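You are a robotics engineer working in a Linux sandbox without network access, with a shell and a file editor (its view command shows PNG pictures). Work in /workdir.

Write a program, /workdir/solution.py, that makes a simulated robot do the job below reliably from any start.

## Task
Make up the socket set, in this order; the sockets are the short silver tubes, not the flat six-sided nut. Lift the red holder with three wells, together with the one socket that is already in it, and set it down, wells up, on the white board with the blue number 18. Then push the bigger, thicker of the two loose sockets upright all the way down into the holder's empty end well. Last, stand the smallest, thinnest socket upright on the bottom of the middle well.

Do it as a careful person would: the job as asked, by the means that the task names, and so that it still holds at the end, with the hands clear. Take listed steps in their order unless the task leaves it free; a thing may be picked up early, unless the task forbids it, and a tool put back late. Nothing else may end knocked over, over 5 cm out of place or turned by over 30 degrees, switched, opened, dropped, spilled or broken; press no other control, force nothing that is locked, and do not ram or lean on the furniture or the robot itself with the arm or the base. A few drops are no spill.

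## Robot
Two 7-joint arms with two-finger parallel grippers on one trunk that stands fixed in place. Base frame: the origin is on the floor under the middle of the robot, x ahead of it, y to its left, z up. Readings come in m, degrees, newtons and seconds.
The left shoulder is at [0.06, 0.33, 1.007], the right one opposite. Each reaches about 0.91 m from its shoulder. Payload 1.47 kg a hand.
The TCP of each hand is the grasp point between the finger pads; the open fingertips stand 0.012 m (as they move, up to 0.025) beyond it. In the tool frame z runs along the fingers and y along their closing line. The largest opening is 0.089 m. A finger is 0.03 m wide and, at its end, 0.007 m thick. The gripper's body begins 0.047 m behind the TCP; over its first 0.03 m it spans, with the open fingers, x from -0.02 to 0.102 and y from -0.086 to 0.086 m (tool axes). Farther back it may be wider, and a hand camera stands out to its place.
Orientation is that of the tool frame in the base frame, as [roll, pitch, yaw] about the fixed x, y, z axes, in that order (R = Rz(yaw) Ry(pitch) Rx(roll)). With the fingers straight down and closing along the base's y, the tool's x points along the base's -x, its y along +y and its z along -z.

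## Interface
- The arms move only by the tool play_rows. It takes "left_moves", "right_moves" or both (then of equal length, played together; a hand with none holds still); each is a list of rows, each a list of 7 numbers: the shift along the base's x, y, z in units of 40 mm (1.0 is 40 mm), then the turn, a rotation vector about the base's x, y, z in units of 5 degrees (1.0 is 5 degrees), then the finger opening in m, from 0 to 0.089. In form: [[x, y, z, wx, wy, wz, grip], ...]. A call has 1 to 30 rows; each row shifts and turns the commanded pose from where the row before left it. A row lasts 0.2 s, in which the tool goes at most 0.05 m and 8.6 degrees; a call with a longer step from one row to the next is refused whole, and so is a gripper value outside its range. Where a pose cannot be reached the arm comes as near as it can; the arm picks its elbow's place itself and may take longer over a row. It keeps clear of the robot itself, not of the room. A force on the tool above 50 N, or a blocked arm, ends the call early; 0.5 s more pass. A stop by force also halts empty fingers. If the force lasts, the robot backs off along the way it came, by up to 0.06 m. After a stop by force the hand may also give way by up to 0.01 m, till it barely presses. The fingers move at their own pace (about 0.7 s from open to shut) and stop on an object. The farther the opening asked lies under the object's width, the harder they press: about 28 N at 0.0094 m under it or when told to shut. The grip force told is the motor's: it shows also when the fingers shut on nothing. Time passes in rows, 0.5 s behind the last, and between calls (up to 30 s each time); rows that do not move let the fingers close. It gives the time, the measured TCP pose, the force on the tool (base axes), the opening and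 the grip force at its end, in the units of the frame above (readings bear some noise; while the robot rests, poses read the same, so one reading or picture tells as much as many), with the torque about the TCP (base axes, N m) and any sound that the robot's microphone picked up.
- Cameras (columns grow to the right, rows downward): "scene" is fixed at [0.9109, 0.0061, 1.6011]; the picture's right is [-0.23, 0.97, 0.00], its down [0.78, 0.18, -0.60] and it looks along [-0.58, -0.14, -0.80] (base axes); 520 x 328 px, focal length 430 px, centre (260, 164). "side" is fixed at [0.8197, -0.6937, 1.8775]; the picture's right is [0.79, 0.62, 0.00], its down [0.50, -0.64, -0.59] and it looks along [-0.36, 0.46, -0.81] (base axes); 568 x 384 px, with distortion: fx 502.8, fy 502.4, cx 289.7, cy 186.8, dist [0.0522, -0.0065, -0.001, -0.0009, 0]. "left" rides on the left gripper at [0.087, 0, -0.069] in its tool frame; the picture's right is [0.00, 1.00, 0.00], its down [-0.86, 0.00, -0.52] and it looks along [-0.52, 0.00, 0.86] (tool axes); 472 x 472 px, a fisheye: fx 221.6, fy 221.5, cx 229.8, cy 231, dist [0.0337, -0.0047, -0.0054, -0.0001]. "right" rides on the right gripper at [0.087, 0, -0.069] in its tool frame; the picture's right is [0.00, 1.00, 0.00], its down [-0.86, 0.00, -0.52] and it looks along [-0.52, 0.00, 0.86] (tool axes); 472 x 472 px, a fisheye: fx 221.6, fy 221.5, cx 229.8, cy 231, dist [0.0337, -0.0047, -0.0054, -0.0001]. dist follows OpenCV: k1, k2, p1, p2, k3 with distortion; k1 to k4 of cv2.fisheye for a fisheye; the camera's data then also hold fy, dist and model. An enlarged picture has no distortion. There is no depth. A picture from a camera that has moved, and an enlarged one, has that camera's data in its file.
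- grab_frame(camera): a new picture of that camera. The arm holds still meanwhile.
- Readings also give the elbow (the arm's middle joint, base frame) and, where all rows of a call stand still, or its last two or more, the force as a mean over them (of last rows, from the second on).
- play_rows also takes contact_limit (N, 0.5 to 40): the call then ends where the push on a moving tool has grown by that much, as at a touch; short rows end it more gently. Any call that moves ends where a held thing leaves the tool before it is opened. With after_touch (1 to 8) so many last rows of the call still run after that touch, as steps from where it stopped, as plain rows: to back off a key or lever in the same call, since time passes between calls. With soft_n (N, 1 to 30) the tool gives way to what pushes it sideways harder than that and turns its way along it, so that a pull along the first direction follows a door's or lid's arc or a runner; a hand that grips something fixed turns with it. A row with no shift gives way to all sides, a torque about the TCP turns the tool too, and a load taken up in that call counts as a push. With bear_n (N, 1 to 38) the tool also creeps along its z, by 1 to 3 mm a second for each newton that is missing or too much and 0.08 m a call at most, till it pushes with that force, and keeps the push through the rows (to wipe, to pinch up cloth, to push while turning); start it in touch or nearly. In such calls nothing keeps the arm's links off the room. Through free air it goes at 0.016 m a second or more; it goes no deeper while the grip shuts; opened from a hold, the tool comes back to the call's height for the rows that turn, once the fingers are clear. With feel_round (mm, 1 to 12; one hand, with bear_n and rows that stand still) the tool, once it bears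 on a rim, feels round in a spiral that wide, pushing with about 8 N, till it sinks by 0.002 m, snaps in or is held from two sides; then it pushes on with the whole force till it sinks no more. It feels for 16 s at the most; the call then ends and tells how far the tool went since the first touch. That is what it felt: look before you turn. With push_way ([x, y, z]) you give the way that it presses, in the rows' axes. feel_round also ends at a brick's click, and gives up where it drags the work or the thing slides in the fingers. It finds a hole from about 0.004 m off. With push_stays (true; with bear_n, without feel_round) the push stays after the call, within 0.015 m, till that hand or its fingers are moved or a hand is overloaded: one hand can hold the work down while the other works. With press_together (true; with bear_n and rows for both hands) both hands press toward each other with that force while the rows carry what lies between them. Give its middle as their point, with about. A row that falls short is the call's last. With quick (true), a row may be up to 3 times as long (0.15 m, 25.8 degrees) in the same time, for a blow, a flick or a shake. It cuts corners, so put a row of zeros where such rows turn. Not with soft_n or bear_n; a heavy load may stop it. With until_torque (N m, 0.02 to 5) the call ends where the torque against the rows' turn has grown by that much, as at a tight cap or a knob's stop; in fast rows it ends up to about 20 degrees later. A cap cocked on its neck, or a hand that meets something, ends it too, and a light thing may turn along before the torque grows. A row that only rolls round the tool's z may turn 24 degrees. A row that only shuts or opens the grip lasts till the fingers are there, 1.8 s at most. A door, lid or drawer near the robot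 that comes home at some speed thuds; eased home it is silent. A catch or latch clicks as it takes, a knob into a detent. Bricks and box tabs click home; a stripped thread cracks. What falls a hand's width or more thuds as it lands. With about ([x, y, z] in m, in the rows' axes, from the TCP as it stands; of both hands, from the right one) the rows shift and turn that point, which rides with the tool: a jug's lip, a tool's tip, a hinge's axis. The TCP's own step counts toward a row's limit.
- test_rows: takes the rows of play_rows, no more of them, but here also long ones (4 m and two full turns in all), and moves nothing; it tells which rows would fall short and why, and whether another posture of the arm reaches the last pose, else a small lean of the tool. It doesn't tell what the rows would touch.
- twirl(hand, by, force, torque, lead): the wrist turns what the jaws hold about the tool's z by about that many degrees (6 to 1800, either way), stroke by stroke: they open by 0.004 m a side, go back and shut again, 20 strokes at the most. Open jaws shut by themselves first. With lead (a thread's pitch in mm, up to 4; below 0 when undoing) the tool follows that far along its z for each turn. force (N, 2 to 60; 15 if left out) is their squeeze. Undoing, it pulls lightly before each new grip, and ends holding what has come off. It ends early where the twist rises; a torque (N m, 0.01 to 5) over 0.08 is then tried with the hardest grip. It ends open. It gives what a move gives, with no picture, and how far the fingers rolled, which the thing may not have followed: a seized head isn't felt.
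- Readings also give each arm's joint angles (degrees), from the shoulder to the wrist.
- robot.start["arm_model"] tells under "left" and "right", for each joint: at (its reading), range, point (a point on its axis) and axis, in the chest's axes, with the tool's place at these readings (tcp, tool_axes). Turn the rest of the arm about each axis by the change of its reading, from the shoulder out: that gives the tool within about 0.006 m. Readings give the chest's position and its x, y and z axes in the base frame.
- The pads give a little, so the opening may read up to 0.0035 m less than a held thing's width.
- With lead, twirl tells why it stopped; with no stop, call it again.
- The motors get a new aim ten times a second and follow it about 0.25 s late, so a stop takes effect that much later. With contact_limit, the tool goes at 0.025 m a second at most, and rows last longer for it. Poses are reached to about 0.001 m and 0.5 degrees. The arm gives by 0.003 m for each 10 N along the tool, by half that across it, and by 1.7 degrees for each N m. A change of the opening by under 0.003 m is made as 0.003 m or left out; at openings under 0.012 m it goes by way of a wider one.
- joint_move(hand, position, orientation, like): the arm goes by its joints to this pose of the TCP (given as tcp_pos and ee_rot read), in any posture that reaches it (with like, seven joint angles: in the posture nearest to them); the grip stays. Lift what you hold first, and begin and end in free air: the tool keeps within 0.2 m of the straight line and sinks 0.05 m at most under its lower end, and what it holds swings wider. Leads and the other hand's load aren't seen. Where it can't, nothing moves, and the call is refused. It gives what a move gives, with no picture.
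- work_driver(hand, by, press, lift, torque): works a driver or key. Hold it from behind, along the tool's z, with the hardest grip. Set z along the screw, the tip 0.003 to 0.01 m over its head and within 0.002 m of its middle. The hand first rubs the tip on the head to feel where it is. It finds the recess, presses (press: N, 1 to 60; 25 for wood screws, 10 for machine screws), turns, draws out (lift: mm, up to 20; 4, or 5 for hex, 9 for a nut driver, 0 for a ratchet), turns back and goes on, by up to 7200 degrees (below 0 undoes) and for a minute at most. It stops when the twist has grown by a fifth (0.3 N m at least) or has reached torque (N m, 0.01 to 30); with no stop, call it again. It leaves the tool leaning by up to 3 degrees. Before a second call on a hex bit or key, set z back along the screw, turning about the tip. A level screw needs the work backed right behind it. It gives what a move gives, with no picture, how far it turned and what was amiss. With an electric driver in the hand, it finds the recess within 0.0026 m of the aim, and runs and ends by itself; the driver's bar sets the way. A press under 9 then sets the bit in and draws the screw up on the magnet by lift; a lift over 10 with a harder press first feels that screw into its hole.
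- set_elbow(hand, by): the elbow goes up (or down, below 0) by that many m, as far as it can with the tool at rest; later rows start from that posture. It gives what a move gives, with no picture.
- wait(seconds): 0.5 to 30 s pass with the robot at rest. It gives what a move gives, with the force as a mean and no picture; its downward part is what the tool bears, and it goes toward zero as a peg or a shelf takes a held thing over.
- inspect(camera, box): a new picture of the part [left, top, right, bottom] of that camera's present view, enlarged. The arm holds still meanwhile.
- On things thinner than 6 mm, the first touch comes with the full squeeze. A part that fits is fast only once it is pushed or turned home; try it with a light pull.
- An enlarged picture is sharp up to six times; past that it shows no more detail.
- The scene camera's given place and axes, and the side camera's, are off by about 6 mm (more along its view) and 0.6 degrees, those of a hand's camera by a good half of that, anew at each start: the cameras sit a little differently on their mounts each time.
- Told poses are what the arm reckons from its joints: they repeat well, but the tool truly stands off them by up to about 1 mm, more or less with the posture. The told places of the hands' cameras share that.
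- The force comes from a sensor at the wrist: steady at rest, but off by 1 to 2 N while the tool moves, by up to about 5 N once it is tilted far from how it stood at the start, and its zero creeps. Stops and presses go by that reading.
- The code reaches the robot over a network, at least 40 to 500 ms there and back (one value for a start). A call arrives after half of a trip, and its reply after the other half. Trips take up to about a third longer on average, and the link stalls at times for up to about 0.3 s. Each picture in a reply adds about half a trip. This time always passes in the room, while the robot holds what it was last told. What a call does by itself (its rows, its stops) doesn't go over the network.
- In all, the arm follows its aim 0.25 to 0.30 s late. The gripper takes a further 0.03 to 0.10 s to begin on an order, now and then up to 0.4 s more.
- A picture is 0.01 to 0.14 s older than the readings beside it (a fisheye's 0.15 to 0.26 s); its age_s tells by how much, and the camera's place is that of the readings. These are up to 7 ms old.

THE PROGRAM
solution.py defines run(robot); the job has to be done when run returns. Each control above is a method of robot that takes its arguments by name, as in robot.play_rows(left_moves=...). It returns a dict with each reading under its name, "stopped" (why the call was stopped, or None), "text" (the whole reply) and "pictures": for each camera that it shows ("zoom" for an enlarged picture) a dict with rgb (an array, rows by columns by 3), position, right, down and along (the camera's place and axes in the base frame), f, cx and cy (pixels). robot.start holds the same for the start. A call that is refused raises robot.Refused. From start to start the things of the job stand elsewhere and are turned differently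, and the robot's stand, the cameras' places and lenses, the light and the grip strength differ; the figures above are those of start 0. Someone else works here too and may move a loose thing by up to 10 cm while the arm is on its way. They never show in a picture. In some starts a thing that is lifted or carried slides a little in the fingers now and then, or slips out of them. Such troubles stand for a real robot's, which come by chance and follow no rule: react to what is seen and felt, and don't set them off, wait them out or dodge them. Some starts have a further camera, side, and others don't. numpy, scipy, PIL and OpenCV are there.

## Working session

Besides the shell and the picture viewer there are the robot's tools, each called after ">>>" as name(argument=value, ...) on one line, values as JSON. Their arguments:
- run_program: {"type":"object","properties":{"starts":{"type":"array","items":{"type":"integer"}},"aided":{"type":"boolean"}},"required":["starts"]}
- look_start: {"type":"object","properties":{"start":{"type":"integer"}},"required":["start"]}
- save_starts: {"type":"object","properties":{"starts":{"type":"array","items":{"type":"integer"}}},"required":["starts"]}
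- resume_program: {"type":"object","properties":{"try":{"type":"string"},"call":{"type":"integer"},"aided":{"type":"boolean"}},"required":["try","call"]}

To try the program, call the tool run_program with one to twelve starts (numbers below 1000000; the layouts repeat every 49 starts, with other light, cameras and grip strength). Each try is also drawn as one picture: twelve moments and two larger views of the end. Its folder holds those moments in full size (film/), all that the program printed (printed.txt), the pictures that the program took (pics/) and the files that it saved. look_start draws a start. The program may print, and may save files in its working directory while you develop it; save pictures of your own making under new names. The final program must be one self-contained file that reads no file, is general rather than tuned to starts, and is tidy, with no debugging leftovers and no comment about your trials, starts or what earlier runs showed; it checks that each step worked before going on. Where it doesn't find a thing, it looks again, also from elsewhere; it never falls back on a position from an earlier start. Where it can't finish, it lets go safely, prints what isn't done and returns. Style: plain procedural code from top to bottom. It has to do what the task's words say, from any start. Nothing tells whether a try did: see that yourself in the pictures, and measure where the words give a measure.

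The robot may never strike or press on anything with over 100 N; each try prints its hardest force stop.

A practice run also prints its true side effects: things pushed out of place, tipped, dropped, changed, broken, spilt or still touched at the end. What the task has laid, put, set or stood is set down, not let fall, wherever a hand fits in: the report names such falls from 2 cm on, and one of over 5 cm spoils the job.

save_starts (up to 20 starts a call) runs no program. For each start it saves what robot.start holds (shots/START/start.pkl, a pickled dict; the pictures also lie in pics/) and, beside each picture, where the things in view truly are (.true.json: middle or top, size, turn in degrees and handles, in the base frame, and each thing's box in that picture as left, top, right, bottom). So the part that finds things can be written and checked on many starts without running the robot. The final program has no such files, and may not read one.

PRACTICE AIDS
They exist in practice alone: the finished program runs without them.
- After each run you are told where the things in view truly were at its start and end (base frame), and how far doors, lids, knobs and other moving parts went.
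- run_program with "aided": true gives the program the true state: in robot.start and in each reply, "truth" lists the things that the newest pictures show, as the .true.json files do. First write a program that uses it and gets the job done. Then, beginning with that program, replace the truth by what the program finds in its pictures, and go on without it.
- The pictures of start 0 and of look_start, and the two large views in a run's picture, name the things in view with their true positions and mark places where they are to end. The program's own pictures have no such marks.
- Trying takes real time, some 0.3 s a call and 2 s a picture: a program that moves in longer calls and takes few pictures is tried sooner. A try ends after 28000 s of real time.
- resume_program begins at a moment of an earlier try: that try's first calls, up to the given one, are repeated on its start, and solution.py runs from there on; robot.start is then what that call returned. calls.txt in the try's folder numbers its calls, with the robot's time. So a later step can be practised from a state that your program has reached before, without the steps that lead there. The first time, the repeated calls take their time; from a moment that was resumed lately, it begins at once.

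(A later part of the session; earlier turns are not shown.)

```bash
cd /workdir; sed -n 1,420p dev/core.py
```

```text
"""Make up the socket set: holder onto the board, big socket into its end well, small one into the middle.

A tool pose is [x, y, z, heading, tilt]: the jaws close level, heading is the compass direction of
the hand camera from the TCP, and tilt swings the fingertips that way for more reach.
A thing's place is [x, y, z of its underside, yaw]. Lengths are in metres, angles in degrees.
"""
from itertools import product
from types import SimpleNamespace

import cv2
import numpy as np
from scipy.ndimage import binary_dilation, gaussian_filter1d, label, map_coordinates, maximum_filter1d
from scipy.optimize import least_squares
from scipy.spatial import cKDTree
from scipy.spatial.transform import Rotation

# The bench and the parts
BENCH = 0.78
BLOCK = {"holder": (0.12, 0.04, 0.016), "board": (0.2, 0.14, 0.012)}
WELL = {"seated": -0.04, "small": 0.0, "big": 0.04}     # along the holder, from its middle
WELL_FLOOR = 0.003
SOCKET_HEIGHT = 0.034
RING = {"seated": (0.0085, 0.01345), "big": (0.0091, 0.014), "small": (0.00535, 0.0099)}
WIDTH = {"holder": 0.04, "seated": 0.026, "big": 0.027, "small": 0.019}
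NUMBER_OFFSET = 0.052                                   # the blue digits, along the board

# The robot
SHOULDER = {"left": np.array([0.06, 0.33, 1.007]), "right": np.array([0.06, -0.33, 1.007])}
SIDE = {"left": 1, "right": -1}
CAMERA_PLACE = np.array([0.087, 0.0, -0.069])
CAMERA_AXES = np.array([[0, 1, 0], [-0.856, 0, -0.517], [-0.517, 0, 0.856]]).T
OPEN = 0.089
TRAVEL_Z = 0.93
TILT_RANGE = (-40, 60)                                  # beyond these the camera or the wrist meets the bench
MOST_STRETCH = 0.645                                    # from shoulder to wrist
USUAL_POSTURE = [25, -14, 0, 109, 0, 84, 25]
WORK_CENTRE, WORK_HALF = np.array([0.62, -0.08]), (0.42, 0.5)
LANE = [(0.31, -0.035), (0.36, 0.02), (0.42, -0.015), (0.47, 0.045), (0.53, -0.04), (0.58, 0.01),
        (0.63, 0.05), (0.67, -0.025), (0.72, 0.03), (0.76, -0.01), (0.79, 0.04)]      # uneven, unlike the bench's slots
MAP = np.stack(np.meshgrid(0.1 + 0.004 * np.arange(260), -0.68 + 0.004 * np.arange(300), [BENCH], indexing="ij"), -1)[:, :, 0]
UP = np.array([0.0, 0.0, 1.0])
RING_SEEN = 0.6                                         # the least share of a socket's rim that counts as found
MOST_STEPS, MOST_SURVEYS, MOST_MISSES = 70, 14, 3


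# ---------------------------------------------------------------- geometry

def wrap(angle):
    return (angle + 180) % 360 - 180


def along(angle):
    return np.array([np.cos(np.radians(angle)), np.sin(np.radians(angle)), 0.0])


def unit(vectors):
    return vectors / (np.linalg.norm(vectors, axis=-1, keepdims=True) + 1e-9)


def bearing(hand, point):
    return np.degrees(np.arctan2(point[1] - SHOULDER[hand][1], point[0] - SHOULDER[hand][0]))


def distance(a, b):
    return float(np.hypot(a[0] - b[0], a[1] - b[1]))


def make_pose(hand, point, heading, tilt=0.0):
    """A tool pose whose heading is counted from the middle of the wrist's range."""
    outward = bearing(hand, point)
    return np.array([*point[:3], outward + wrap(heading - outward), tilt])


def raised(pose, by):
    return pose + [0, 0, by, 0, 0]


def axes(pose):
    return Rotation.from_euler("ZY", [pose[3], -pose[4]], degrees=True).as_matrix() * [1, -1, -1]


def fingertip(opening):
    """How far the fingertips stand beyond the TCP; the fingers swing on 55 mm links."""
    return np.sqrt(0.055 ** 2 - (0.0355 - (OPEN - opening) / 2) ** 2) - 0.03


def wrist(hand, pose):
    way = axes(pose)[:, 2]
    arm = pose[:3] - SHOULDER[hand]
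    return pose[:3] - 0.247 * way - 0.076 * unit(arm - (arm @ way) * way)


def stretch(hand, pose):
    return np.linalg.norm(wrist(hand, pose) - SHOULDER[hand])


def reachable(hand, pose):
    twist = abs(pose[3] - bearing(hand, pose))
    return twist <= 140 - abs(pose[4]) / 2 and all(0.24 < stretch(hand, p) < MOST_STRETCH
                                                   for p in (pose, raised(pose, 0.05)))


def at_height(hand, pose, z):
    """The pose at another height, drawn in toward the shoulder if the arm is too short for it."""
    pose = raised(pose, z - pose[2])
    while stretch(hand, pose) > MOST_STRETCH:
        pose[:3] -= 0.002 * along(bearing(hand, pose))
    return pose


def well_place(holder, name):
    return np.array([*(holder[:3] + WELL[name] * along(holder[3]) + WELL_FLOOR * UP), 0.0])


def on_block(name, place, point, margin=0.0):
    """Whether points lie over the footprint of the holder or the board, grown by the margin."""
    offset = np.asarray(point)[..., :2] - place[:2]
    return ((abs(offset @ along(place[3])[:2]) < BLOCK[name][0] / 2 + margin)
            & (abs(offset @ along(place[3] + 90)[:2]) < BLOCK[name][1] / 2 + margin))


def top_points(name, place):
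    """Points that cover a thing's top."""
    if name in BLOCK:
        length, width, height = BLOCK[name]
        u, v = np.meshgrid(np.linspace(-length / 2, length / 2, 21), np.linspace(-width / 2, width / 2, 11))
        return place[:3] + height * UP + np.outer(u, along(place[3])) + np.outer(v, along(place[3] + 90))
    return place[:3] + SOCKET_HEIGHT * UP + RING[name][1] * np.array([along(a) for a in range(0, 360, 20)])


# ---------------------------------------------------------------- motion

def tool_frame(s, hand):
    turn = Rotation.from_euler("xyz", s.now[hand + "_ee_rot"], degrees=True).as_matrix()
    return np.array(s.now[hand + "_tcp_pos"]), turn


def tool_pose(s, hand):
    point, turn = tool_frame(s, hand)
    rough = s.heading[hand]
    heading = np.degrees(np.arctan2(turn[0, 1], -turn[1, 1]))
    return np.array([*point, rough + wrap(heading - rough), np.degrees(np.arctan2(turn[2, 0], -turn[2, 2]))])


def play(s, hand, rows, **options):
    s.now = s.robot.play_rows(**{hand + "_moves": rows}, **options)
    return s.now["stopped"]


def still(s, hand, count):
    return [[0.0] * 6 + [s.grip[hand]]] * count


def rows_through(s, hand, poses):
    point, turn = tool_frame(s, hand)
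    rows = []
    for pose in poses:
        spin = Rotation.from_matrix(axes(pose) @ turn.T).as_rotvec(degrees=True)
        rows.append([*((pose[:3] - point) / 0.04).tolist(), *(spin / 5).tolist(), s.grip[hand]])
        point, turn = pose[:3], axes(pose)
    return rows


def holding(s, hand):
    return s.held is not None and s.held.hand == hand and s.now[hand + "_gripper_width"] > WIDTH[s.held.name] - 0.005


def pacing(path, step):
    """For each pose of a line: how many rows it takes to get there."""
    legs = np.diff(path, axis=0)
    return np.append(0, np.cumsum(np.maximum(np.linalg.norm(legs[:, :3], axis=1) / step, abs(legs[:, 3:]).sum(1) / 7.5)))


def poses_at(path, marks, shares):
    return np.column_stack([np.interp(shares * marks[-1], marks, column) for column in path.T])


def can_follow(s, hand, path):
    """Whether the arm can follow a line of poses from where it is."""
    path = np.vstack([tool_pose(s, hand), path])
    rows = rows_through(s, hand, poses_at(path, pacing(path, 0.045), np.linspace(0, 1, 31)[1:]))
    try:
        return "short" not in s.robot.test_rows(**{hand + "_moves": rows})["text"]
    except s.robot.Refused:
        return False


def glide(s, hand, path):
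    """Follow a line of poses through free air from where the hand is, easing in and out."""
    loaded = holding(s, hand)
    askew = np.array(rows_through(s, hand, [tool_pose(s, hand)])[0][:6])
    if np.linalg.norm(askew) > 0.6:
        count = int(np.linalg.norm(askew) / 1.5) + 1
        play(s, hand, [[*(askew / count).tolist(), s.grip[hand]]] * count + still(s, hand, 2))
    path = np.vstack([tool_pose(s, hand), path])
    marks = pacing(path, 0.022 if loaded else 0.045)
    count = 1.5 * max(marks[-1], 1)
    calls = int(np.ceil(count / 27))
    t = np.linspace(0, 1, int(np.ceil(count / calls)) + 1)[1:]
    for call in range(calls):
        poses = poses_at(path, marks, (call + t * t * (3 - 2 * t)) / calls)
        stopped = play(s, hand, rows_through(s, hand, poses) + still(s, hand, 2))
        s.heading[hand] = poses[-1, 3]
        if stopped or (loaded and not holding(s, hand)):
            raise RuntimeError(stopped or "the part left the fingers")


def move(s, hand, goal, within=0.004):
    """Go straight to a pose."""
    for _ in range(3):
        glide(s, hand, [goal])
        miss = goal - tool_pose(s, hand)
        if np.linalg.norm(miss[:3]) < within and abs(miss[3:]).max() < 2:
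            return
    if np.linalg.norm(miss[:3]) > max(within, 0.004) or abs(miss[3:]).max() > 3:
        raise RuntimeError(f"the {hand} hand does not get to its pose")


def feel_down(s, hand, depth, force, step=0.001):
    """Go down by that depth at most; true if the force was met on the way. No push is left on."""
    point = tool_frame(s, hand)[0]
    way = -UP - 0.2 * along(bearing(hand, point)) * (force > 10)     # a hard push bends the arm outward
    count = int(np.clip(np.ceil(depth / step), 1, 28))
    rows = [[*(way * depth / count / 0.04).tolist(), 0, 0, 0, s.grip[hand]]] * count
    if play(s, hand, rows + still(s, hand, 2), contact_limit=force):
        return True
    lag = tool_frame(s, hand)[0][2] - (point[2] - depth)
    if lag > 0.003:
        play(s, hand, [[*(-way * lag / 0.04).tolist(), 0, 0, 0, s.grip[hand]]] + still(s, hand, 2))
    return False


def set_grip(s, hand, opening):
    s.grip[hand] = float(opening)
    play(s, hand, still(s, hand, 3))


def rise(s, hand):
    pose = tool_pose(s, hand)
    if pose[2] < TRAVEL_Z - 0.005:
        move(s, hand, at_height(hand, pose, TRAVEL_Z), 0.01)


def unwind(s, hand):
    """Bring an empty arm back to its usual posture, high over the bench, if it has wound itself up."""
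    joints = s.now[hand + "_joint angles"]
    if abs(joints[2]) > 60 or abs(joints[4]) > 90 or joints[5] < 0:
        pose, middle = tool_pose(s, hand), [0.42, 0.14 * SIDE[hand], 1.1]
        glide(s, hand, [at_height(hand, pose, max(pose[2], TRAVEL_Z)), [*middle, *pose[3:]]])
        s.now = s.robot.joint_move(hand=hand, position=middle, orientation=[180, 0, 0], like=USUAL_POSTURE)
        s.heading[hand] = 0.0


def gate_pose(hand):
    return make_pose(hand, [0.46, 0.25 * SIDE[hand], 1.1], 0)


def park(s, hand):
    if hand not in s.parked:
        unwind(s, hand)
        rise(s, hand)
        move(s, hand, gate_pose(hand))
        move(s, hand, make_pose(hand, [0.36, 0.57 * SIDE[hand], 1.15], 35 * SIDE[hand]))
        s.parked.add(hand)


def use(s, hand):
    """Give this hand the bench to itself."""
    park(s, "left" if hand == "right" else "right")
    s.hand = hand
    if hand in s.parked:
        s.parked.remove(hand)
        move(s, hand, gate_pose(hand))
    unwind(s, hand)


def travel(s, hand, goal):
    """Take an empty hand over the clutter and down to a pose."""
    use(s, hand)
    rise(s, hand)
    if goal[2] < TRAVEL_Z - 0.005:
        move(s, hand, at_height(hand, goal, TRAVEL_Z))
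    move(s, hand, goal)


# ---------------------------------------------------------------- pictures

def project(pic, points):
    offset = np.asarray(points) - pic["position"]
    x, y, z = offset @ pic["right"], offset @ pic["down"], offset @ pic["along"]
    k = pic.get("dist")
    if pic.get("model") == "fisheye":
        radius = np.hypot(x, y) + 1e-9
        angle = np.arctan2(radius, z)
        scale = angle * np.polyval([*k[::-1], 1], angle ** 2) / radius
    else:
        scale = 1 / np.maximum(z, 1e-3)
        if k is not None:
            scale = scale * (1 + k[0] * np.minimum((x * x + y * y) * scale ** 2, 1))
    return np.stack([pic["cx"] + pic["f"] * x * scale, pic["cy"] + pic.get("fy", pic["f"]) * y * scale], -1)


def mounted(pic, mount):
    """A hand camera's picture, placed by the tool's pose and the mount's error (mm, degrees)."""
    point, turn = pic["tool"]
    view = turn @ CAMERA_AXES @ Rotation.from_rotvec(mount[3:], degrees=True).as_matrix()
    return dict(pic, position=point + turn @ (CAMERA_PLACE + mount[:3] / 1000),
                right=view[:, 0], down=view[:, 1], along=view[:, 2])


def photo(s, camera, centre=None, radius=0.0):
    """A new picture, enlarged to what lies within the radius of a point if one is given."""
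    lens = s.robot.start["pictures"][camera]
    rig = {"camera": camera}
    if camera in SIDE:
        rig["tool"] = tool_frame(s, camera)
        lens = mounted(dict(lens, **rig), s.mount[camera])
    if centre is None:
        pic = s.robot.grab_frame(camera=camera)["pictures"][camera]
    else:
        rim = project(lens, centre[:3] + radius * np.array([along(a) for a in range(0, 360, 30)]))
        size = lens["rgb"].shape[1::-1]
        low = np.clip(rim.min(0), 0, np.subtract(size, 60))
        high = np.clip(rim.max(0), low + 59, size)
        pic = s.robot.inspect(camera=camera, box=[int(v) for v in (*low, *high)])["pictures"]["zoom"]
    pic = dict(pic, **rig)
    return mounted(pic, s.mount[camera]) if camera in SIDE else pic


def brightness(rgb):
    return np.log(rgb.mean(2) + 15.0)


def redness(rgb):
    rgb = rgb.astype(np.float32)
    return np.clip((rgb[..., 0] - rgb[..., 1:].max(2)) / (rgb[..., 0] + 12), 0, 0.55) / 0.55


def blueness(rgb):
    rgb = rgb.astype(np.float32)
    return np.clip((rgb[..., 2] - rgb[..., 0]) / (rgb[..., 2] + 20) * 3 - 0.4, 0, 1)


def sample(pic, image, points):
    pixels = project(pic, points)
    return map_coordinates(image, [pixels[..., 1], pixels[..., 0]], order=1, mode="nearest")


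def level_grid(centre, half, step, z):
    x, y = np.meshgrid(centre[0] + np.arange(-half[0], half[0], step),
                       centre[1] + np.arange(-half[1], half[1], step), indexing="ij")
    return np.stack([x, y, np.full_like(x, z)], -1)


def plan_view(pic, grid):
    """The picture laid on a level grid, and how well it shows each cell (0 to 1)."""
    pixels = project(pic, grid).astype(np.float32)
    image = cv2.remap(pic["rgb"], pixels[..., 0], pixels[..., 1], cv2.INTER_CUBIC).astype(np.float32)
    rays = grid - pic["position"]
    rays /= np.linalg.norm(rays, axis=-1, keepdims=True)
    weight = np.clip((-rays[..., 2] - 0.45) / 0.4, 0, 1) ** 2
    weight *= ((pixels > 2) & (pixels < np.subtract(pic["rgb"].shape[1::-1], 3))).all(-1)
    if "tool" in pic:
        ahead = rays @ pic["along"]
        slope = rays @ pic["down"] / np.maximum(ahead, 1e-3)
        weight *= (ahead > 0.53) * np.select([slope < 0.12, slope < 0.7], [1, 0.1])   # fingers and body
    return image, weight


def mosaic(pics, grid, feature):
    """The weighted mean of a feature over several pictures' plan views."""
    total, weights = 0.0, 0.0
    for pic in pics:
        image, weight = plan_view(pic, grid)
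        total, weights = total + weight * feature(image.clip(0)), weights + weight
    return (total / (weights + (0.3 if len(pics) > 1 else 0.005))).astype(np.float32)


# ---------------------------------------------------------------- finding things from afar

def correlate(image, kernel):
    return cv2.filter2D(image.astype(np.float32), -1, kernel.astype(np.float32))


def ring_score(image, name):
    """For a plan view in 1 mm cells: how much each cell looks like the middle of a socket's top."""
    gx, gy = np.gradient(cv2.GaussianBlur(brightness(image), (0, 0), 0.7))
    edge = (gx + 1j * gy) / (np.hypot(gx, gy) + 0.025)
    cells = np.arange(-18, 19) * 0.001
    spot = cells[:, None] + 1j * cells
    score = 1.0
    for order, radius in enumerate(RING[name], 1):      # the bore is darker; the outside may be either
        band = np.exp(-0.5 * ((abs(spot) - radius) / 0.0006) ** 2)
        kernel = band / band.sum() * np.exp(1j * order * np.angle(spot))
        field = abs(edge) * np.exp(1j * order * np.angle(edge))
        score = score * (correlate(field.real, kernel.real) + correlate(field.imag, kernel.imag)).clip(0)
    return cv2.dilate(np.sqrt(score), np.ones((4, 4)))


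def spot_rings(pics, name, centre, half, base):
    """Likely places of an upright socket as (score, place), the best first."""
    grid = level_grid(centre, half, 0.001, base + SOCKET_HEIGHT)
    score = cv2.GaussianBlur(mosaic(pics, grid, lambda image: ring_score(image, name)), (0, 0), 1.5)
    peaks = np.argwhere((score == cv2.dilate(score, np.ones((25, 25)))) & (score > 0.25))
    found = [(float(score[i, j]), np.array([*grid[i, j, :2], base, 0.0])) for i, j in peaks]
    return sorted(found, key=lambda entry: -entry[0])


def spot_block(pics, name, centre, half, base):
    """The likeliest place of the holder or the board as (score, place)."""
    length, width, height = BLOCK[name]
    grid = level_grid(centre, half, 0.002, base + height)
    if name == "holder":
        colour = mosaic(pics, grid, redness)
    else:
        colour = mosaic(pics, grid, blueness)
        slopes = [mosaic(pics, grid, lambda image: np.tanh(6 * np.gradient(
            cv2.GaussianBlur(brightness(image), (0, 0), 1.2), axis=axis))) for axis in (0, 1)]
    cells = np.arange(-68, 69) * 0.002
    best = (0.0, None)
```

```bash
cd /workdir; sed -n 420,960p dev/core.py
```

```text
    best = (0.0, None)
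    for yaw in range(0, 180 if name == "holder" else 360, 4):
        c, n = along(yaw)[:2]
        u, v = cells[:, None] * c + cells * n, cells * c - cells[:, None] * n
        outside = np.maximum(abs(u) - length / 2, abs(v) - width / 2)
        if name == "holder":
            body, surround = outside < 0, (outside > 0.003) & (outside < 0.012)
            score = correlate(colour, body / body.sum() - 1.5 * surround / surround.sum())
        else:
            body = (abs(u - NUMBER_OFFSET) < 0.03) & (abs(v) < 0.021)
            surround = (outside < 0) & ~((abs(u - NUMBER_OFFSET) < 0.038) & (abs(v) < 0.03))
            score = correlate(colour, body / body.sum() - 4 * surround / surround.sum()).clip(-1, 0.4)
            edge = np.exp(-0.5 * (outside / 0.002) ** 2)
            for slope, outward in zip(slopes, np.gradient(outside / 0.002)):
                score -= 1.5 * correlate(slope, edge * outward / edge.sum())
        i, j = np.unravel_index(score.argmax(), score.shape)
        if score[i, j] > best[0]:
            best = (float(score[i, j]), np.array([*grid[i, j, :2], base, yaw]))
    return best


def relief(pics):
    """Stereo over one hand's survey: points that stand above the bench, and points on it."""
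    step, half = 0.00175, 0.28
    heights = BENCH + np.arange(-0.021, 0.16, 0.0035)
    mix = np.array([[0.58, 0.58, 0.58], [1.8, -1.8, 0], [0.9, 0.9, -1.8]], np.float32)   # stresses colour
    views = []
    for pic in pics:
        grid = level_grid(pic["position"], (half, half), step, BENCH)
        image, weight = plan_view(pic, grid)
        seen = weight > 0.11
        image = cv2.transform(image * float(128 / np.median(image[seen])), mix)
        detail = cv2.GaussianBlur(image, (0, 0), 0.5) - cv2.GaussianBlur(image, (0, 0), 2.5)
        views.append((pic["position"], grid, detail * seen[..., None]))

    def agreement(a, b):
        return cv2.blur(cv2.transform(a * b, np.ones((1, 3), np.float32)), (5, 5))

    clouds = []
    for eye, grid, detail in views:
        others = sorted(views, key=lambda view: np.linalg.norm(view[0] - eye))[1:5]
        energy = agreement(detail, detail) + 45
        match = []
        for z in heights:
            scores = []
            for other, _, other_detail in others:
                spread = (other[2] - BENCH) / (other[2] - z)
                scale = spread * (eye[2] - z) / (eye[2] - BENCH)
                shift = ((eye - other)[:2] * spread + half * (1 - scale)) / step
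                moved = cv2.warpAffine(other_detail, np.array([[scale, 0, shift[1]], [0, scale, shift[0]]]),
                                       detail.shape[:2], flags=cv2.INTER_LINEAR | cv2.WARP_INVERSE_MAP)
                scores.append(2 * agreement(detail, moved) / (energy + agreement(moved, moved)))
            match.append(np.sort(scores, 0)[-2:].mean(0))
        match = np.array(match)
        z = heights[match.argmax(0)]
        rival = np.where(abs(heights[:, None, None] - z) > 0.0125, match, -1).max(0)
        sure = (match.max(0) > 0.5) & (match.max(0) > rival + 0.1)
        clouds.append(eye + (grid[sure] - eye) * ((eye[2] - z[sure]) / (eye[2] - BENCH))[:, None])
    points = np.vstack(clouds)
    level = points[abs(points[:, 2] - BENCH) < 0.005]
    points = points[points[:, 2] > BENCH + 0.008]
    votes = sum(np.isfinite(cKDTree(cloud).query(points, distance_upper_bound=0.004)[0]) for cloud in clouds)
    points = points[votes >= 3]
    company = cKDTree(points).query(points, k=30)[0][:, -1]
    return points[company < 0.007], level


def map_cells(points):
    return tuple(np.round((points[..., :2] - MAP[0, 0, :2]) / 0.004).astype(int).clip(0, np.subtract(MAP.shape[:2], 1)).T)


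def height_map(cloud):
    """How high things stand over each 4 mm cell of the bench, specks left out."""
    height = np.zeros(MAP.shape[:2])
    np.maximum.at(height, map_cells(cloud), cloud[:, 2] - BENCH)
    patches = label(binary_dilation(height > 0))[0]
    return height * (np.bincount(patches[height > 0], minlength=patches.max() + 1)[patches] > 4 + 120 * height)


def map_points(height):
    return (MAP + height[..., None] * UP)[height > 0]


# ---------------------------------------------------------------- measuring things from close by

def edge_offsets(pic, image, points, normals, span, signed):
    """Along each normal: where the image falls most steeply (or changes, if unsigned), and how steeply."""
    steps = np.linspace(-span, span, 33)
    profile = sample(pic, image, points[:, None] + normals[:, None] * steps[:, None])
    fall = -gaussian_filter1d(profile, 2, axis=1, order=1) / (steps[1] - steps[0]) / 1000
    fall = np.where(np.reshape(signed, (-1, 1)), fall, abs(fall))
    index = fall.argmax(1)
    return steps[index], fall.max(1) * ((index > 0) & (index < 32))


def fit_ring(pic, name, top, reach=0.012, hinge=None):
    """Fit a socket's top face near a point and at its height: its middle, its axis and the share of edge seen.

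    With a hinge, the socket is in the fingers and may have swung about that axis.
    """
    image = cv2.GaussianBlur(brightness(pic["rgb"]), (0, 0), 0.8)
    inner, outer = RING[name]
    circle = np.array([along(a) for a in np.arange(0, 360, 7.5)])
    spots = level_grid(top, (reach, reach), 0.001, top[2]).reshape(-1, 1, 3)
    best = -np.inf
    for swing in ([0] if hinge is None else range(-30, 31, 6)):
        turn = Rotation.from_rotvec(swing * (UP if hinge is None else hinge), degrees=True)
        bore, face, beyond = (sample(pic, image, spots + radius * turn.apply(circle[::2]))
                              for radius in (inner - 0.0012, (inner + outer) / 2, outer + 0.0012))
        score = (np.tanh(8 * (face - bore)) + np.tanh(8 * abs(face - beyond))).mean(1) - 4 * face.std(1)
        if score.max() > best:
            best = score.max()
            guess = np.array([*(spots[score.argmax(), 0, :2] * 1000), *turn.as_rotvec(degrees=True)[:2], 1.0])
    radii = np.repeat([inner, outer], len(circle))

    def frame(x):
        return np.array([*(x[:2] / 1000), top[2]]), Rotation.from_rotvec([x[2], x[3], 0], degrees=True), x[4]

    def errors(x):
        middle, turn, size = frame(x)
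        axis = turn.apply(UP)
        hits = pic["position"] + rays * ((middle - pic["position"]) @ axis / (rays @ axis))[:, None]
        off = (np.linalg.norm(hits - middle, axis=1) / size - radii) * 1000
        return np.concatenate([off * weight, x[2:4] * (0.1 if hinge is None else 0.01), [4 * (size - 1)]])

    for span in (0.002, 0.0015, 0.001):
        centre, turn, size = frame(guess)
        spokes = turn.apply(np.vstack([circle, circle]))
        edge = centre + spokes * size * radii[:, None]
        normals = spokes * np.where(radii == inner, -1, 1)[:, None]
        offsets, steep = edge_offsets(pic, image, edge, normals, span, radii == inner)
        rays = edge + normals * offsets[:, None] - pic["position"]
        weight = np.clip(steep / 0.1, 0, 1)
        guess = least_squares(errors, guess, loss="cauchy", f_scale=0.25).x
    centre, turn, size = frame(guess)
    good = (steep > 0.04) & (abs(errors(guess)[:-3]) < 0.45 * weight) & (abs(size - 1) < 0.13)
    return centre, turn.apply(UP), 0.7 * good[:len(circle)].mean() + 0.3 * good[len(circle):].mean()


def silhouette(pic, name, place):
    """Points on the outline that the camera sees of a block, their outward normals and their sides."""
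    length, width, height = BLOCK[name]
    points, normals, sides = [], [], []
    for side, (out, span) in enumerate([(length, width), (width, length)] * 2):
        normal = along(place[3] + 90 * side)
        middle = place[:3] + normal * out / 2
        if (pic["position"] - middle) @ normal < 0:
            middle = middle + height * UP
        for t in np.linspace(-0.43, 0.43, 16 + 16 * (side % 2)):
            points.append(middle + t * span * along(place[3] + 90 * side + 90))
            normals.append(normal)
            sides.append(side)
    return np.array(points), np.array(normals), np.array(sides)


def fit_block(pic, name, place):
    """Fit the holder's or the board's outline near a place: the place, and the share of edge that was seen."""
    red = name == "holder"
    image = cv2.GaussianBlur(redness(pic["rgb"]) if red else brightness(pic["rgb"]), (0, 0), 1.0)
    shifts = level_grid([0, 0], (0.0161, 0.0161), 0.002, 0.0).reshape(-1, 1, 3)
    best = -np.inf
    for turn in range(-10, 11, 2):
        points, normals, _ = silhouette(pic, name, place + [0, 0, 0, turn])
        fall = sample(pic, image, points + shifts - 0.002 * normals) \
            - sample(pic, image, points + shifts + 0.002 * normals)
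        score = (fall if red else np.tanh(5 * fall).clip(-0.2)).mean(1)
        if score.max() > best:
            best, found = score.max(), place + [*shifts[score.argmax(), 0], turn]
    slack, least = (0.8, 0.15) if red else (2.0, 0.03)
    for span in (0.004, 0.003, 0.003):
        points, normals, sides = silhouette(pic, name, found)
        offsets, steep = edge_offsets(pic, image, points, normals, span, red)
        lever = np.cross(points - found[:3], normals)[:, 2] * np.radians(1000)
        effect = np.column_stack([normals[:, :2], lever])
        change = least_squares(lambda x: np.append((effect @ x - offsets * 1000) * (steep > least), 0.05 * x),
                               np.zeros(3), loss="cauchy", f_scale=slack / 2).x
        found = found + [change[0] / 1000, change[1] / 1000, 0, change[2]]
    good = (steep > least) & (abs(effect @ change - offsets * 1000) < slack)
    shares = [good[sides == side].mean() for side in range(4)]
    return found, min(shares[0] + shares[2], shares[1] + shares[3]) / 2


def edge_field(pic, blur):
    """The picture's edges, all of about strength 1, as vectors at twice the angle of their normals."""
    image = cv2.GaussianBlur(np.log(pic["rgb"] + np.float32(15)), (0, 0), blur / 2)
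    gy, gx = (slope * blur for slope in np.gradient(image, axis=(0, 1)))
    peak = cv2.dilate((gx * gx + gy * gy).mean(2), np.ones((2 * int(blur) + 1,) * 2))
    field = np.dstack([(gx * gx - gy * gy).mean(2), 2 * (gx * gy).mean(2)]) / (peak + 0.0006)[..., None]
    return cv2.GaussianBlur(field, (0, 0), blur / 2)


def outline_score(pic, field, name, centres, directions):
    """For many guesses of a socket's middle and axis: how much of its outline lies on the picture's edges."""
    radius = RING[name][1]
    centre, axis = centres[:, None], directions[:, None]
    sight = unit(centre - pic["position"])
    side = unit(np.cross(axis, sight))
    front = np.cross(axis, side)
    angles = np.radians(np.arange(15, 360, 30))[:, None]
    spokes, round_about = side * np.cos(angles) + front * np.sin(angles), front * np.cos(angles) - side * np.sin(angles)
    lengthwise = axis * np.linspace(-0.33, 0.43, 6)[:, None] * SOCKET_HEIGHT
    points, tangents, shown = [], [], []
    for sign, taper in ((-1, 0.9), (1, 1.0)):           # the closed end is narrower
        points += [centre + sign * radius * side + lengthwise,
                   centre + sign * SOCKET_HEIGHT / 2 * axis + taper * radius * spokes]
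        tangents += [axis + 0 * lengthwise, round_about]
        shown += [np.ones(lengthwise.shape[:2]), ((spokes * sight).sum(2) < 0) | (sign * (axis * sight).sum(2) < 0)]
    points, tangents, shown = (np.concatenate(parts, 1) for parts in (points, tangents, shown))
    pixels = project(pic, points)
    steps = (project(pic, points + 0.001 * tangents) - pixels) @ [1, 1j]
    found = cv2.remap(field, pixels.astype(np.float32), None, cv2.INTER_LINEAR) @ [1, 1j]
    weight = abs(steps) * shown
    return -(weight * (found * np.exp(-2j * np.angle(steps))).real).sum(1) / weight.sum(1)


def half_height(name, rise):
    """From a socket's middle down to its lowest point, given the upward part of its axis."""
    return SOCKET_HEIGHT / 2 * abs(rise) + RING[name][1] * np.sqrt(np.maximum(0.0, 1 - rise ** 2))


def fit_tube(pics, name, near):
    """Fit a socket in any attitude to several close pictures: score, middle and axis toward the open end."""
    rng = np.random.default_rng(0)
    centres = near + rng.uniform([-0.014, -0.014, -0.016], [0.014, 0.014, 0.008], (15000, 3))
    directions = unit(rng.normal(size=centres.shape) * np.tile([[1, 1, 1], [1, 1, 0], [1, 1, 3]], (5000, 1)))
    centres[:, 2] = np.maximum(centres[:, 2], BENCH + half_height(name, directions[:, 2]))
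    reds = [cv2.GaussianBlur(redness(pic["rgb"]), (0, 0), 12) for pic in pics]
    blurs = np.array([2, 1.4, 1, 0.7, 0.5, 0.5, 0.35, 0.35, 0.35]) / 1000
    for blur, keep in zip(blurs, (300, 200, 150, 100, 40, 20, 8, 3, 1)):
        scores = -30 * np.maximum(0.0, BENCH - 0.003 - centres[:, 2] + half_height(name, directions[:, 2]))
        for pic, red in zip(pics, reds):
            field = edge_field(pic, blur * pic["f"] / np.linalg.norm(near - pic["position"]))
            scores += (outline_score(pic, field, name, centres, directions)
                       - 0.6 * np.maximum(0.0, sample(pic, red, centres) - 0.4)) / len(pics)
        order = np.argsort(-scores)                     # one guess a cell, so that a shadow cannot crowd out the rest
        best = order[np.sort(np.unique(np.round(centres[order] / 0.0015), axis=0, return_index=True)[1])[:keep]]
        centre, axis = centres[best[0]], directions[best[0]]
        jitter = rng.normal(size=(2, 3000, 3)) * blur * (np.arange(3000) >= keep)[:, None]
        centres = np.resize(centres[best], (3000, 3)) + 0.7 * jitter[0]
        directions = unit(np.resize(directions[best], (3000, 3)) + 50 * jitter[1])
        directions[2000:] *= -1
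    return scores.max(), centre, max((axis, -axis), key=lambda way: hollowness(pics, name, centre, way))


def hollowness(pics, name, centre, way):
    """How much darker the middle of one end of a socket is than its rim."""
    end = centre + way * SOCKET_HEIGHT / 2
    first = unit(np.cross(way, [0.1, 0.2, 1.0]))
    spokes = Rotation.from_rotvec(np.outer(np.arange(0, 360, 15), way), degrees=True).apply(first)
    total, weights = 0.02, 0.2
    for pic in pics:
        facing = max(0.0, way @ unit(pic["position"] - end) - 0.15)
        bore, rim = (sample(pic, brightness(pic["rgb"]), end + radius * spokes)
                     for radius in (0.7 * RING[name][0], np.mean(RING[name])))
        total, weights = total + facing * np.median(abs(rim - bore)), weights + facing
    return total / weights


def measure(pic, name, place):
    """The exact place of a thing that stands about there, or None if the picture does not show it."""
    if name in BLOCK:
        found, seen = fit_block(pic, name, place)
        return found if seen > 0.22 else None
    top, axis, seen = fit_ring(pic, name, place[:3] + SOCKET_HEIGHT * UP)
    return np.array([*top[:2], place[2], 0.0]) if seen > RING_SEEN and axis[2] > 0.98 else None


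def close_photo(s, hand, name, place):
    if name == "board":
        return photo(s, hand)
    if name == "holder":
        return photo(s, hand, place[:3] + 0.02 * UP, 0.078)
    return photo(s, hand, place[:3] + SOCKET_HEIGHT * UP, 0.034)


# ---------------------------------------------------------------- the survey

def scan_lane(s, hand, middle):
    """Pictures from a zigzag of places over one half of the bench."""
    use(s, hand)
    set_grip(s, hand, OPEN)
    rise(s, hand)
    pics = []
    for x, y in LANE:
        move(s, hand, make_pose(hand, [x, middle + y * SIDE[hand], 0.97], 0, max(0.0, (x - 0.6) * 135)))
        pics.append(photo(s, hand))
    return pics


def calibrate(s, hand, pics):
    """Find how the hand's camera sits on its mount by viewing one socket from several sides."""
    holder = locate(s, "holder", pics, WORK_CENTRE, WORK_HALF)
    marks = spot_rings(pics, "big", WORK_CENTRE, WORK_HALF, BENCH + 0.0015)[:2]
    for _, mark in sorted(marks, key=lambda entry: abs(distance(entry[1], SHOULDER[hand]) - 0.52)):
        inside = holder is not None and on_block("holder", holder, mark, 0.005)
        name, mark[2] = ("seated", holder[2] + WELL_FLOOR) if inside else ("big", BENCH)
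        outward = bearing(hand, mark)
        foot = mark[:3] - max(0.0, distance(mark, SHOULDER[hand]) - 0.62) * along(outward)
        views = []
        for twist, back in ((-115, 0.0), (0, 0.09), (0, -0.05), (115, 0.0)):
            point = [*(foot - back * along(outward))[:2], TRAVEL_Z]
            travel(s, hand, make_pose(hand, point, outward + twist))
            pic = close_photo(s, hand, name, mark)
            top, _, seen = fit_ring(pic, name, mark[:3] + SOCKET_HEIGHT * UP, 0.016)
            if seen < RING_SEEN:
                break
            views.append((pic, project(pic, top)))
        else:
            height = mark[2] + SOCKET_HEIGHT

            def errors(x):
                top = [x[6] / 1000, x[7] / 1000, height]
                off = [(project(mounted(pic, x[:6]), top) - pixel) / pic["f"] / 0.0015 for pic, pixel in views]
                return np.concatenate([*off, x[:3] @ CAMERA_AXES / [2.5, 2.5, 6], x[3:6] / 0.25])

            result = least_squares(errors, [0] * 6 + [*(mark[:2] * 1000)])
            if abs(result.fun[:-6]).max() < 4:
                s.mount[hand] = result.x[:6]
                s.calibrated.add(hand)
                return


def choose_socket(s, name, candidates, cloud=None):
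    """The best candidate that is not in the holder, stands as high as a socket and has not failed a close look."""
    holder = s.place["holder"]
    taken = [s.place[other] for other in WELL if other != name and s.place[other] is not None]
    rated = []
    for score, place in candidates:
        if any(distance(place, other) < 0.015 for other in taken) or \
                (holder is not None and on_block("holder", holder, place)):
            continue
        score -= 0.2 * (s.fixtures is not None and s.fixtures[map_cells(place)] > 0.02)
        if cloud is not None:
            gap = np.hypot(*(cloud[:, :2] - place[:2]).T)
            level = abs(cloud[:, 2] - place[2] - SOCKET_HEIGHT) < 0.007
            score -= ((level & (gap < 0.012)).sum() < 20) * (0.3 if place[0] > LANE[1][0] else 0.1)
            score -= 0.15 * ((level & (gap > 0.02) & (gap < 0.026)).sum() > 60)
        rated.append((score - 0.12 * sum(distance(place, dud) < 0.012 for dud in s.duds[name]), place))
    score, place = max(rated, key=lambda entry: entry[0], default=(0.0, None))
    return place if score > 0.3 else None


def locate(s, name, pics, centre, half, cloud=None):
    """Search a stretch of the bench for a thing in these pictures; its rough place or None."""
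    board = s.place["board"]
    bases = [BENCH] + [BENCH + BLOCK["board"][2]] * (name != "board" and board is not None)

    def stands(place):
        return name == "board" or board is None or on_block("board", board, place) == (place[2] > BENCH)

    if name not in BLOCK:
        found = [entry for base in bases for entry in spot_rings(pics, name, centre, half, base)]
        return choose_socket(s, name, [entry for entry in found if stands(entry[1])], cloud)
    found = [spot_block(pics, name, centre, half, base) for base in bases]
    found = [entry for entry in found if entry[0] > 0.4 and stands(entry[1])]
    place = max(found, key=lambda entry: entry[0], default=(0.0, None))[1]
    if name == "holder" and place is not None:
        ends = [spot_rings(pics, "seated", place[:3] + way * along(place[3]), (0.024, 0.024), place[2] + WELL_FLOOR)
                for way in (WELL["seated"], WELL["big"])]
        first, second = (end[0][0] if end else 0.0 for end in ends)
        if "big" not in s.inside and max(first, second) > 0.45:
            place[3] += 180 * (second > first)
        else:
            place[3] += 180 * (abs(wrap(place[3] - s.holder_yaw)) > 90)
    return place


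def without(cloud, name, place, tight=False):
    """The points that do not belong to this thing or, unless tight, to its blurred outline."""
    if name in BLOCK:
        own = on_block(name, place, cloud, 0.008 if tight else 0.016)
        own &= cloud[:, 2] < place[2] + BLOCK[name][2] + (0.005 if tight else 0.008)
    else:
        own = np.hypot(*(cloud[:, :2] - place[:2]).T) < RING[name][1] + (0.007 if tight else 0.01)
    return cloud[~own]


def known_parts(s):
    """The name and place of each thing whose place is known, the sockets in the holder too."""
    parts = [(name, place) for name, place in s.place.items() if place is not None]
    if s.place["holder"] is not None:
        parts += [(name, well_place(s.place["holder"], name)) for name in s.inside]
    return parts


def find_bumps(s, cloud):
    """The middles of socket-sized things that were not there at first and are no known part, as (size, point)."""
    for name, place in known_parts(s):
        cloud = without(cloud, name, place, True)
    height = height_map(cloud)
    tops = map_points(height if s.fixtures is None else height * (height > s.fixtures + 0.008))
    plan = cKDTree(tops[:, :2])
    low = tops[(tops[:, 2] > BENCH + 0.013) & (tops[:, 2] < BENCH + 0.08)]
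    bumps = []
    while len(low) > 8 and len(bumps) < 12:
        inner = cKDTree(low[:, :2]).query_ball_point(low[:, :2], 0.016, return_length=True)
        around = np.subtract(*(plan.query_ball_point(low[:, :2], r, return_length=True) for r in (0.04, 0.028)))
        gap = np.hypot(*(low - low[np.argmax(inner - around / 2)])[:, :2].T)
        bumps.append((max(inner - around / 2), np.array([*low[gap < 0.022, :2].mean(0), np.median(low[gap < 0.022, 2])])))
        low = low[gap > 0.03]
    return [bump for bump in bumps if bump[0] > 8]


def survey(s):
    """Look over the whole bench with both hands: where the parts are and what stands around them."""
    lanes = {}
    for hand, middle in (("left", 0.13), ("right", -0.17)):
        lanes[hand] = scan_lane(s, hand, middle + 0.02 * (s.surveys % 3 - 1) * (s.surveys > 0))
        if hand not in s.calibrated:
            pics = sum(lanes.values(), [])
            calibrate(s, hand, pics)
            lanes[hand] = [mounted(pic, s.mount[hand]) for pic in lanes[hand]]
    s.surveys += 1
    pics = sum(lanes.values(), [])
    cloud, level = (np.vstack(part) for part in zip(*(relief(lane) for lane in lanes.values())))
    for name in s.place:
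        if s.place[name] is None and name not in s.inside:
            s.place[name] = locate(s, name, pics, WORK_CENTRE, WORK_HALF, cloud)
    s.bumps = find_bumps(s, cloud)
    for name, place in known_parts(s):
        cloud = without(cloud, name, place)
    height = height_map(cloud)
    s.clutter = map_points(height)
    if s.fixtures is None and len(known_parts(s)) == len(s.place):
        s.fixtures = cv2.dilate(height, np.ones((3, 3)))
    s.bench = np.percentile(level[:, :2], [1, 99], axis=0)


def look_again(s, hand, name, near):
    """Search for the holder or the board around its old place, with this hand and the fixed cameras."""
    for camera in (hand, "scene", "side"):
        if camera in s.robot.start["pictures"]:
            pic = photo(s, camera) if camera in SIDE else photo(s, camera, near, 0.26)
            place = locate(s, name, [pic], near, (0.26, 0.26))
            if place is not None and distance(place, near) < 0.14:
                return place
    return None


def check(s, hand, name):
    """Measure a thing from where the hand is. If it is not there, its place is searched anew or given up."""
    place = s.place[name]
    s.pic = close_photo(s, hand, name, place)
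    found = measure(s.pic, name, place)
    if found is None:
        s.duds[name].append(place)
        s.place[name] = found = look_again(s, hand, name, place) if name in BLOCK else None
        return name == "board" and found is not None and distance(found, place) < 0.012
    s.place[name] = found
    s.clutter = without(s.clutter, name, found)
    return True


def check_wells(s):
    """From the last picture: which sockets stand in their wells. False if that is not as it was thought."""
    holder = s.place["holder"]

    def stands(name, well):
        found = measure(s.pic, name, well_place(holder, well))
        return found is not None and distance(found, well_place(holder, well)) < 0.0195 - RING[name][1]

    gone = {name for name in s.inside if not stands(name, name)}
    if gone == s.inside == {"seated"} and stands("seated", "big"):
        holder[3] += 180
    else:
        s.inside -= gone
        s.lost_at = holder
    s.holder_yaw = holder[3]
    s.pressed &= "big" in s.inside
    return not gone


def look_around(s, point):
    """Enlarged pictures of a point from four sides."""
    hand = min(SIDE, key=lambda hand: abs(distance(point, SHOULDER[hand]) - 0.5))
    outward = bearing(hand, point)
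    use(s, hand)
    s.grip[hand] = OPEN
    pics = []
    for way, least in ((180, 25), (90, 0), (0, 0), (-90, 0)):
        eye = point + 0.11 * along(outward + way)
        for tilt in range(least, 46, 5):
            pose = make_pose(hand, [eye[0], min(eye[1], 0.22), 0.95], outward, tilt)
            pose[:2] -= (axes(pose) @ CAMERA_PLACE)[:2]
            if reachable(hand, pose) and pose[0] > 0.28:
                travel(s, hand, pose)
                pics.append(photo(s, hand, point, 0.045))
                break
    return pics


# ---------------------------------------------------------------- planning

def with_load(s, name):
    return (name, *s.inside) if name == "holder" else (name,)


def obstacles(s, ignored):
    """Points that fill the clutter and the parts, those named left out."""
    tops = np.vstack([s.clutter] + [top_points(name, place) for name, place in known_parts(s) if name not in ignored])
    points = np.vstack([tops - drop * UP for drop in np.arange(0, 0.1, 0.01)])
    return np.unique(np.round(points[points[:, 2] > BENCH + 0.003] / 0.003), axis=0) * 0.003


def clearance(hand, pose, opening, points):
    """The least gap between hand or wrist and the points; below zero, by more the more points lie inside."""
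    points = points[np.hypot(*(points[:, :2] - pose[:2]).T) < 0.13 + 0.0035 * abs(pose[4])]
    tip, y = fingertip(opening), opening / 2
    boxes = np.array([[-0.015, 0.015, y + 0.008, tip - 0.04, tip],             # x from, to; y to; z from, to
                      [-0.011, 0.011, y + 0.015, tip - 0.04, tip - 0.007],
                      [-0.015, 0.015, y + 0.018, -0.047, tip - 0.04],
                      [-0.007, 0.007, y + 0.051, -0.08, tip - 0.055],
                      [-0.028, 0.028, 0.053, -0.085, -0.047],
                      [-0.04, 0.04, 0.053, -0.3, -0.085],
                      [-0.058, 0.0, 0.018, -0.12, -0.083],
                      [0.0, 0.108, 0.018, -0.12, -0.066]])[:, :, None]
    x, y, z = ((points - pose[:3]) @ axes(pose)).T
    gaps = np.stack([np.maximum(boxes[:, 0] - x, x - boxes[:, 1]), abs(y) - boxes[:, 2],
                     np.maximum(boxes[:, 3] - z, z - boxes[:, 4])]).clip(0)
    gaps = np.minimum(np.sqrt((gaps ** 2).sum(0)).min(0), np.linalg.norm(points - wrist(hand, pose), axis=1) - 0.06)
    return max(gaps.min(initial=0.1), 0.0) - 0.0003 * (gaps <= 0).sum()


def rate(hand, pose, opening, points):
    """The cost of working at a pose, from the room around the hand and the strain on the arm."""
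    if not reachable(hand, pose):
        return np.inf
    gap = clearance(hand, pose, opening, points)
    if gap < 0 and clearance(hand, raised(pose, 0.035), opening, points) < 0:
        return np.inf
    return (400 * max(0.0, 0.012 - gap) + 40 * max(0.0, 0.025 - gap)
            + abs(pose[3] - bearing(hand, pose)) / 300 + 20 * max(0.0, stretch(hand, pose) - 0.625))


def best_first(choices):
    return sorted((choice for choice in choices if choice[0] < np.inf), key=lambda choice: choice[0])


def pose_for(load, place, heading):
    """The tool pose at which a load stands at a place."""
    pose = make_pose(load.hand, place, heading, load.tilt)
```

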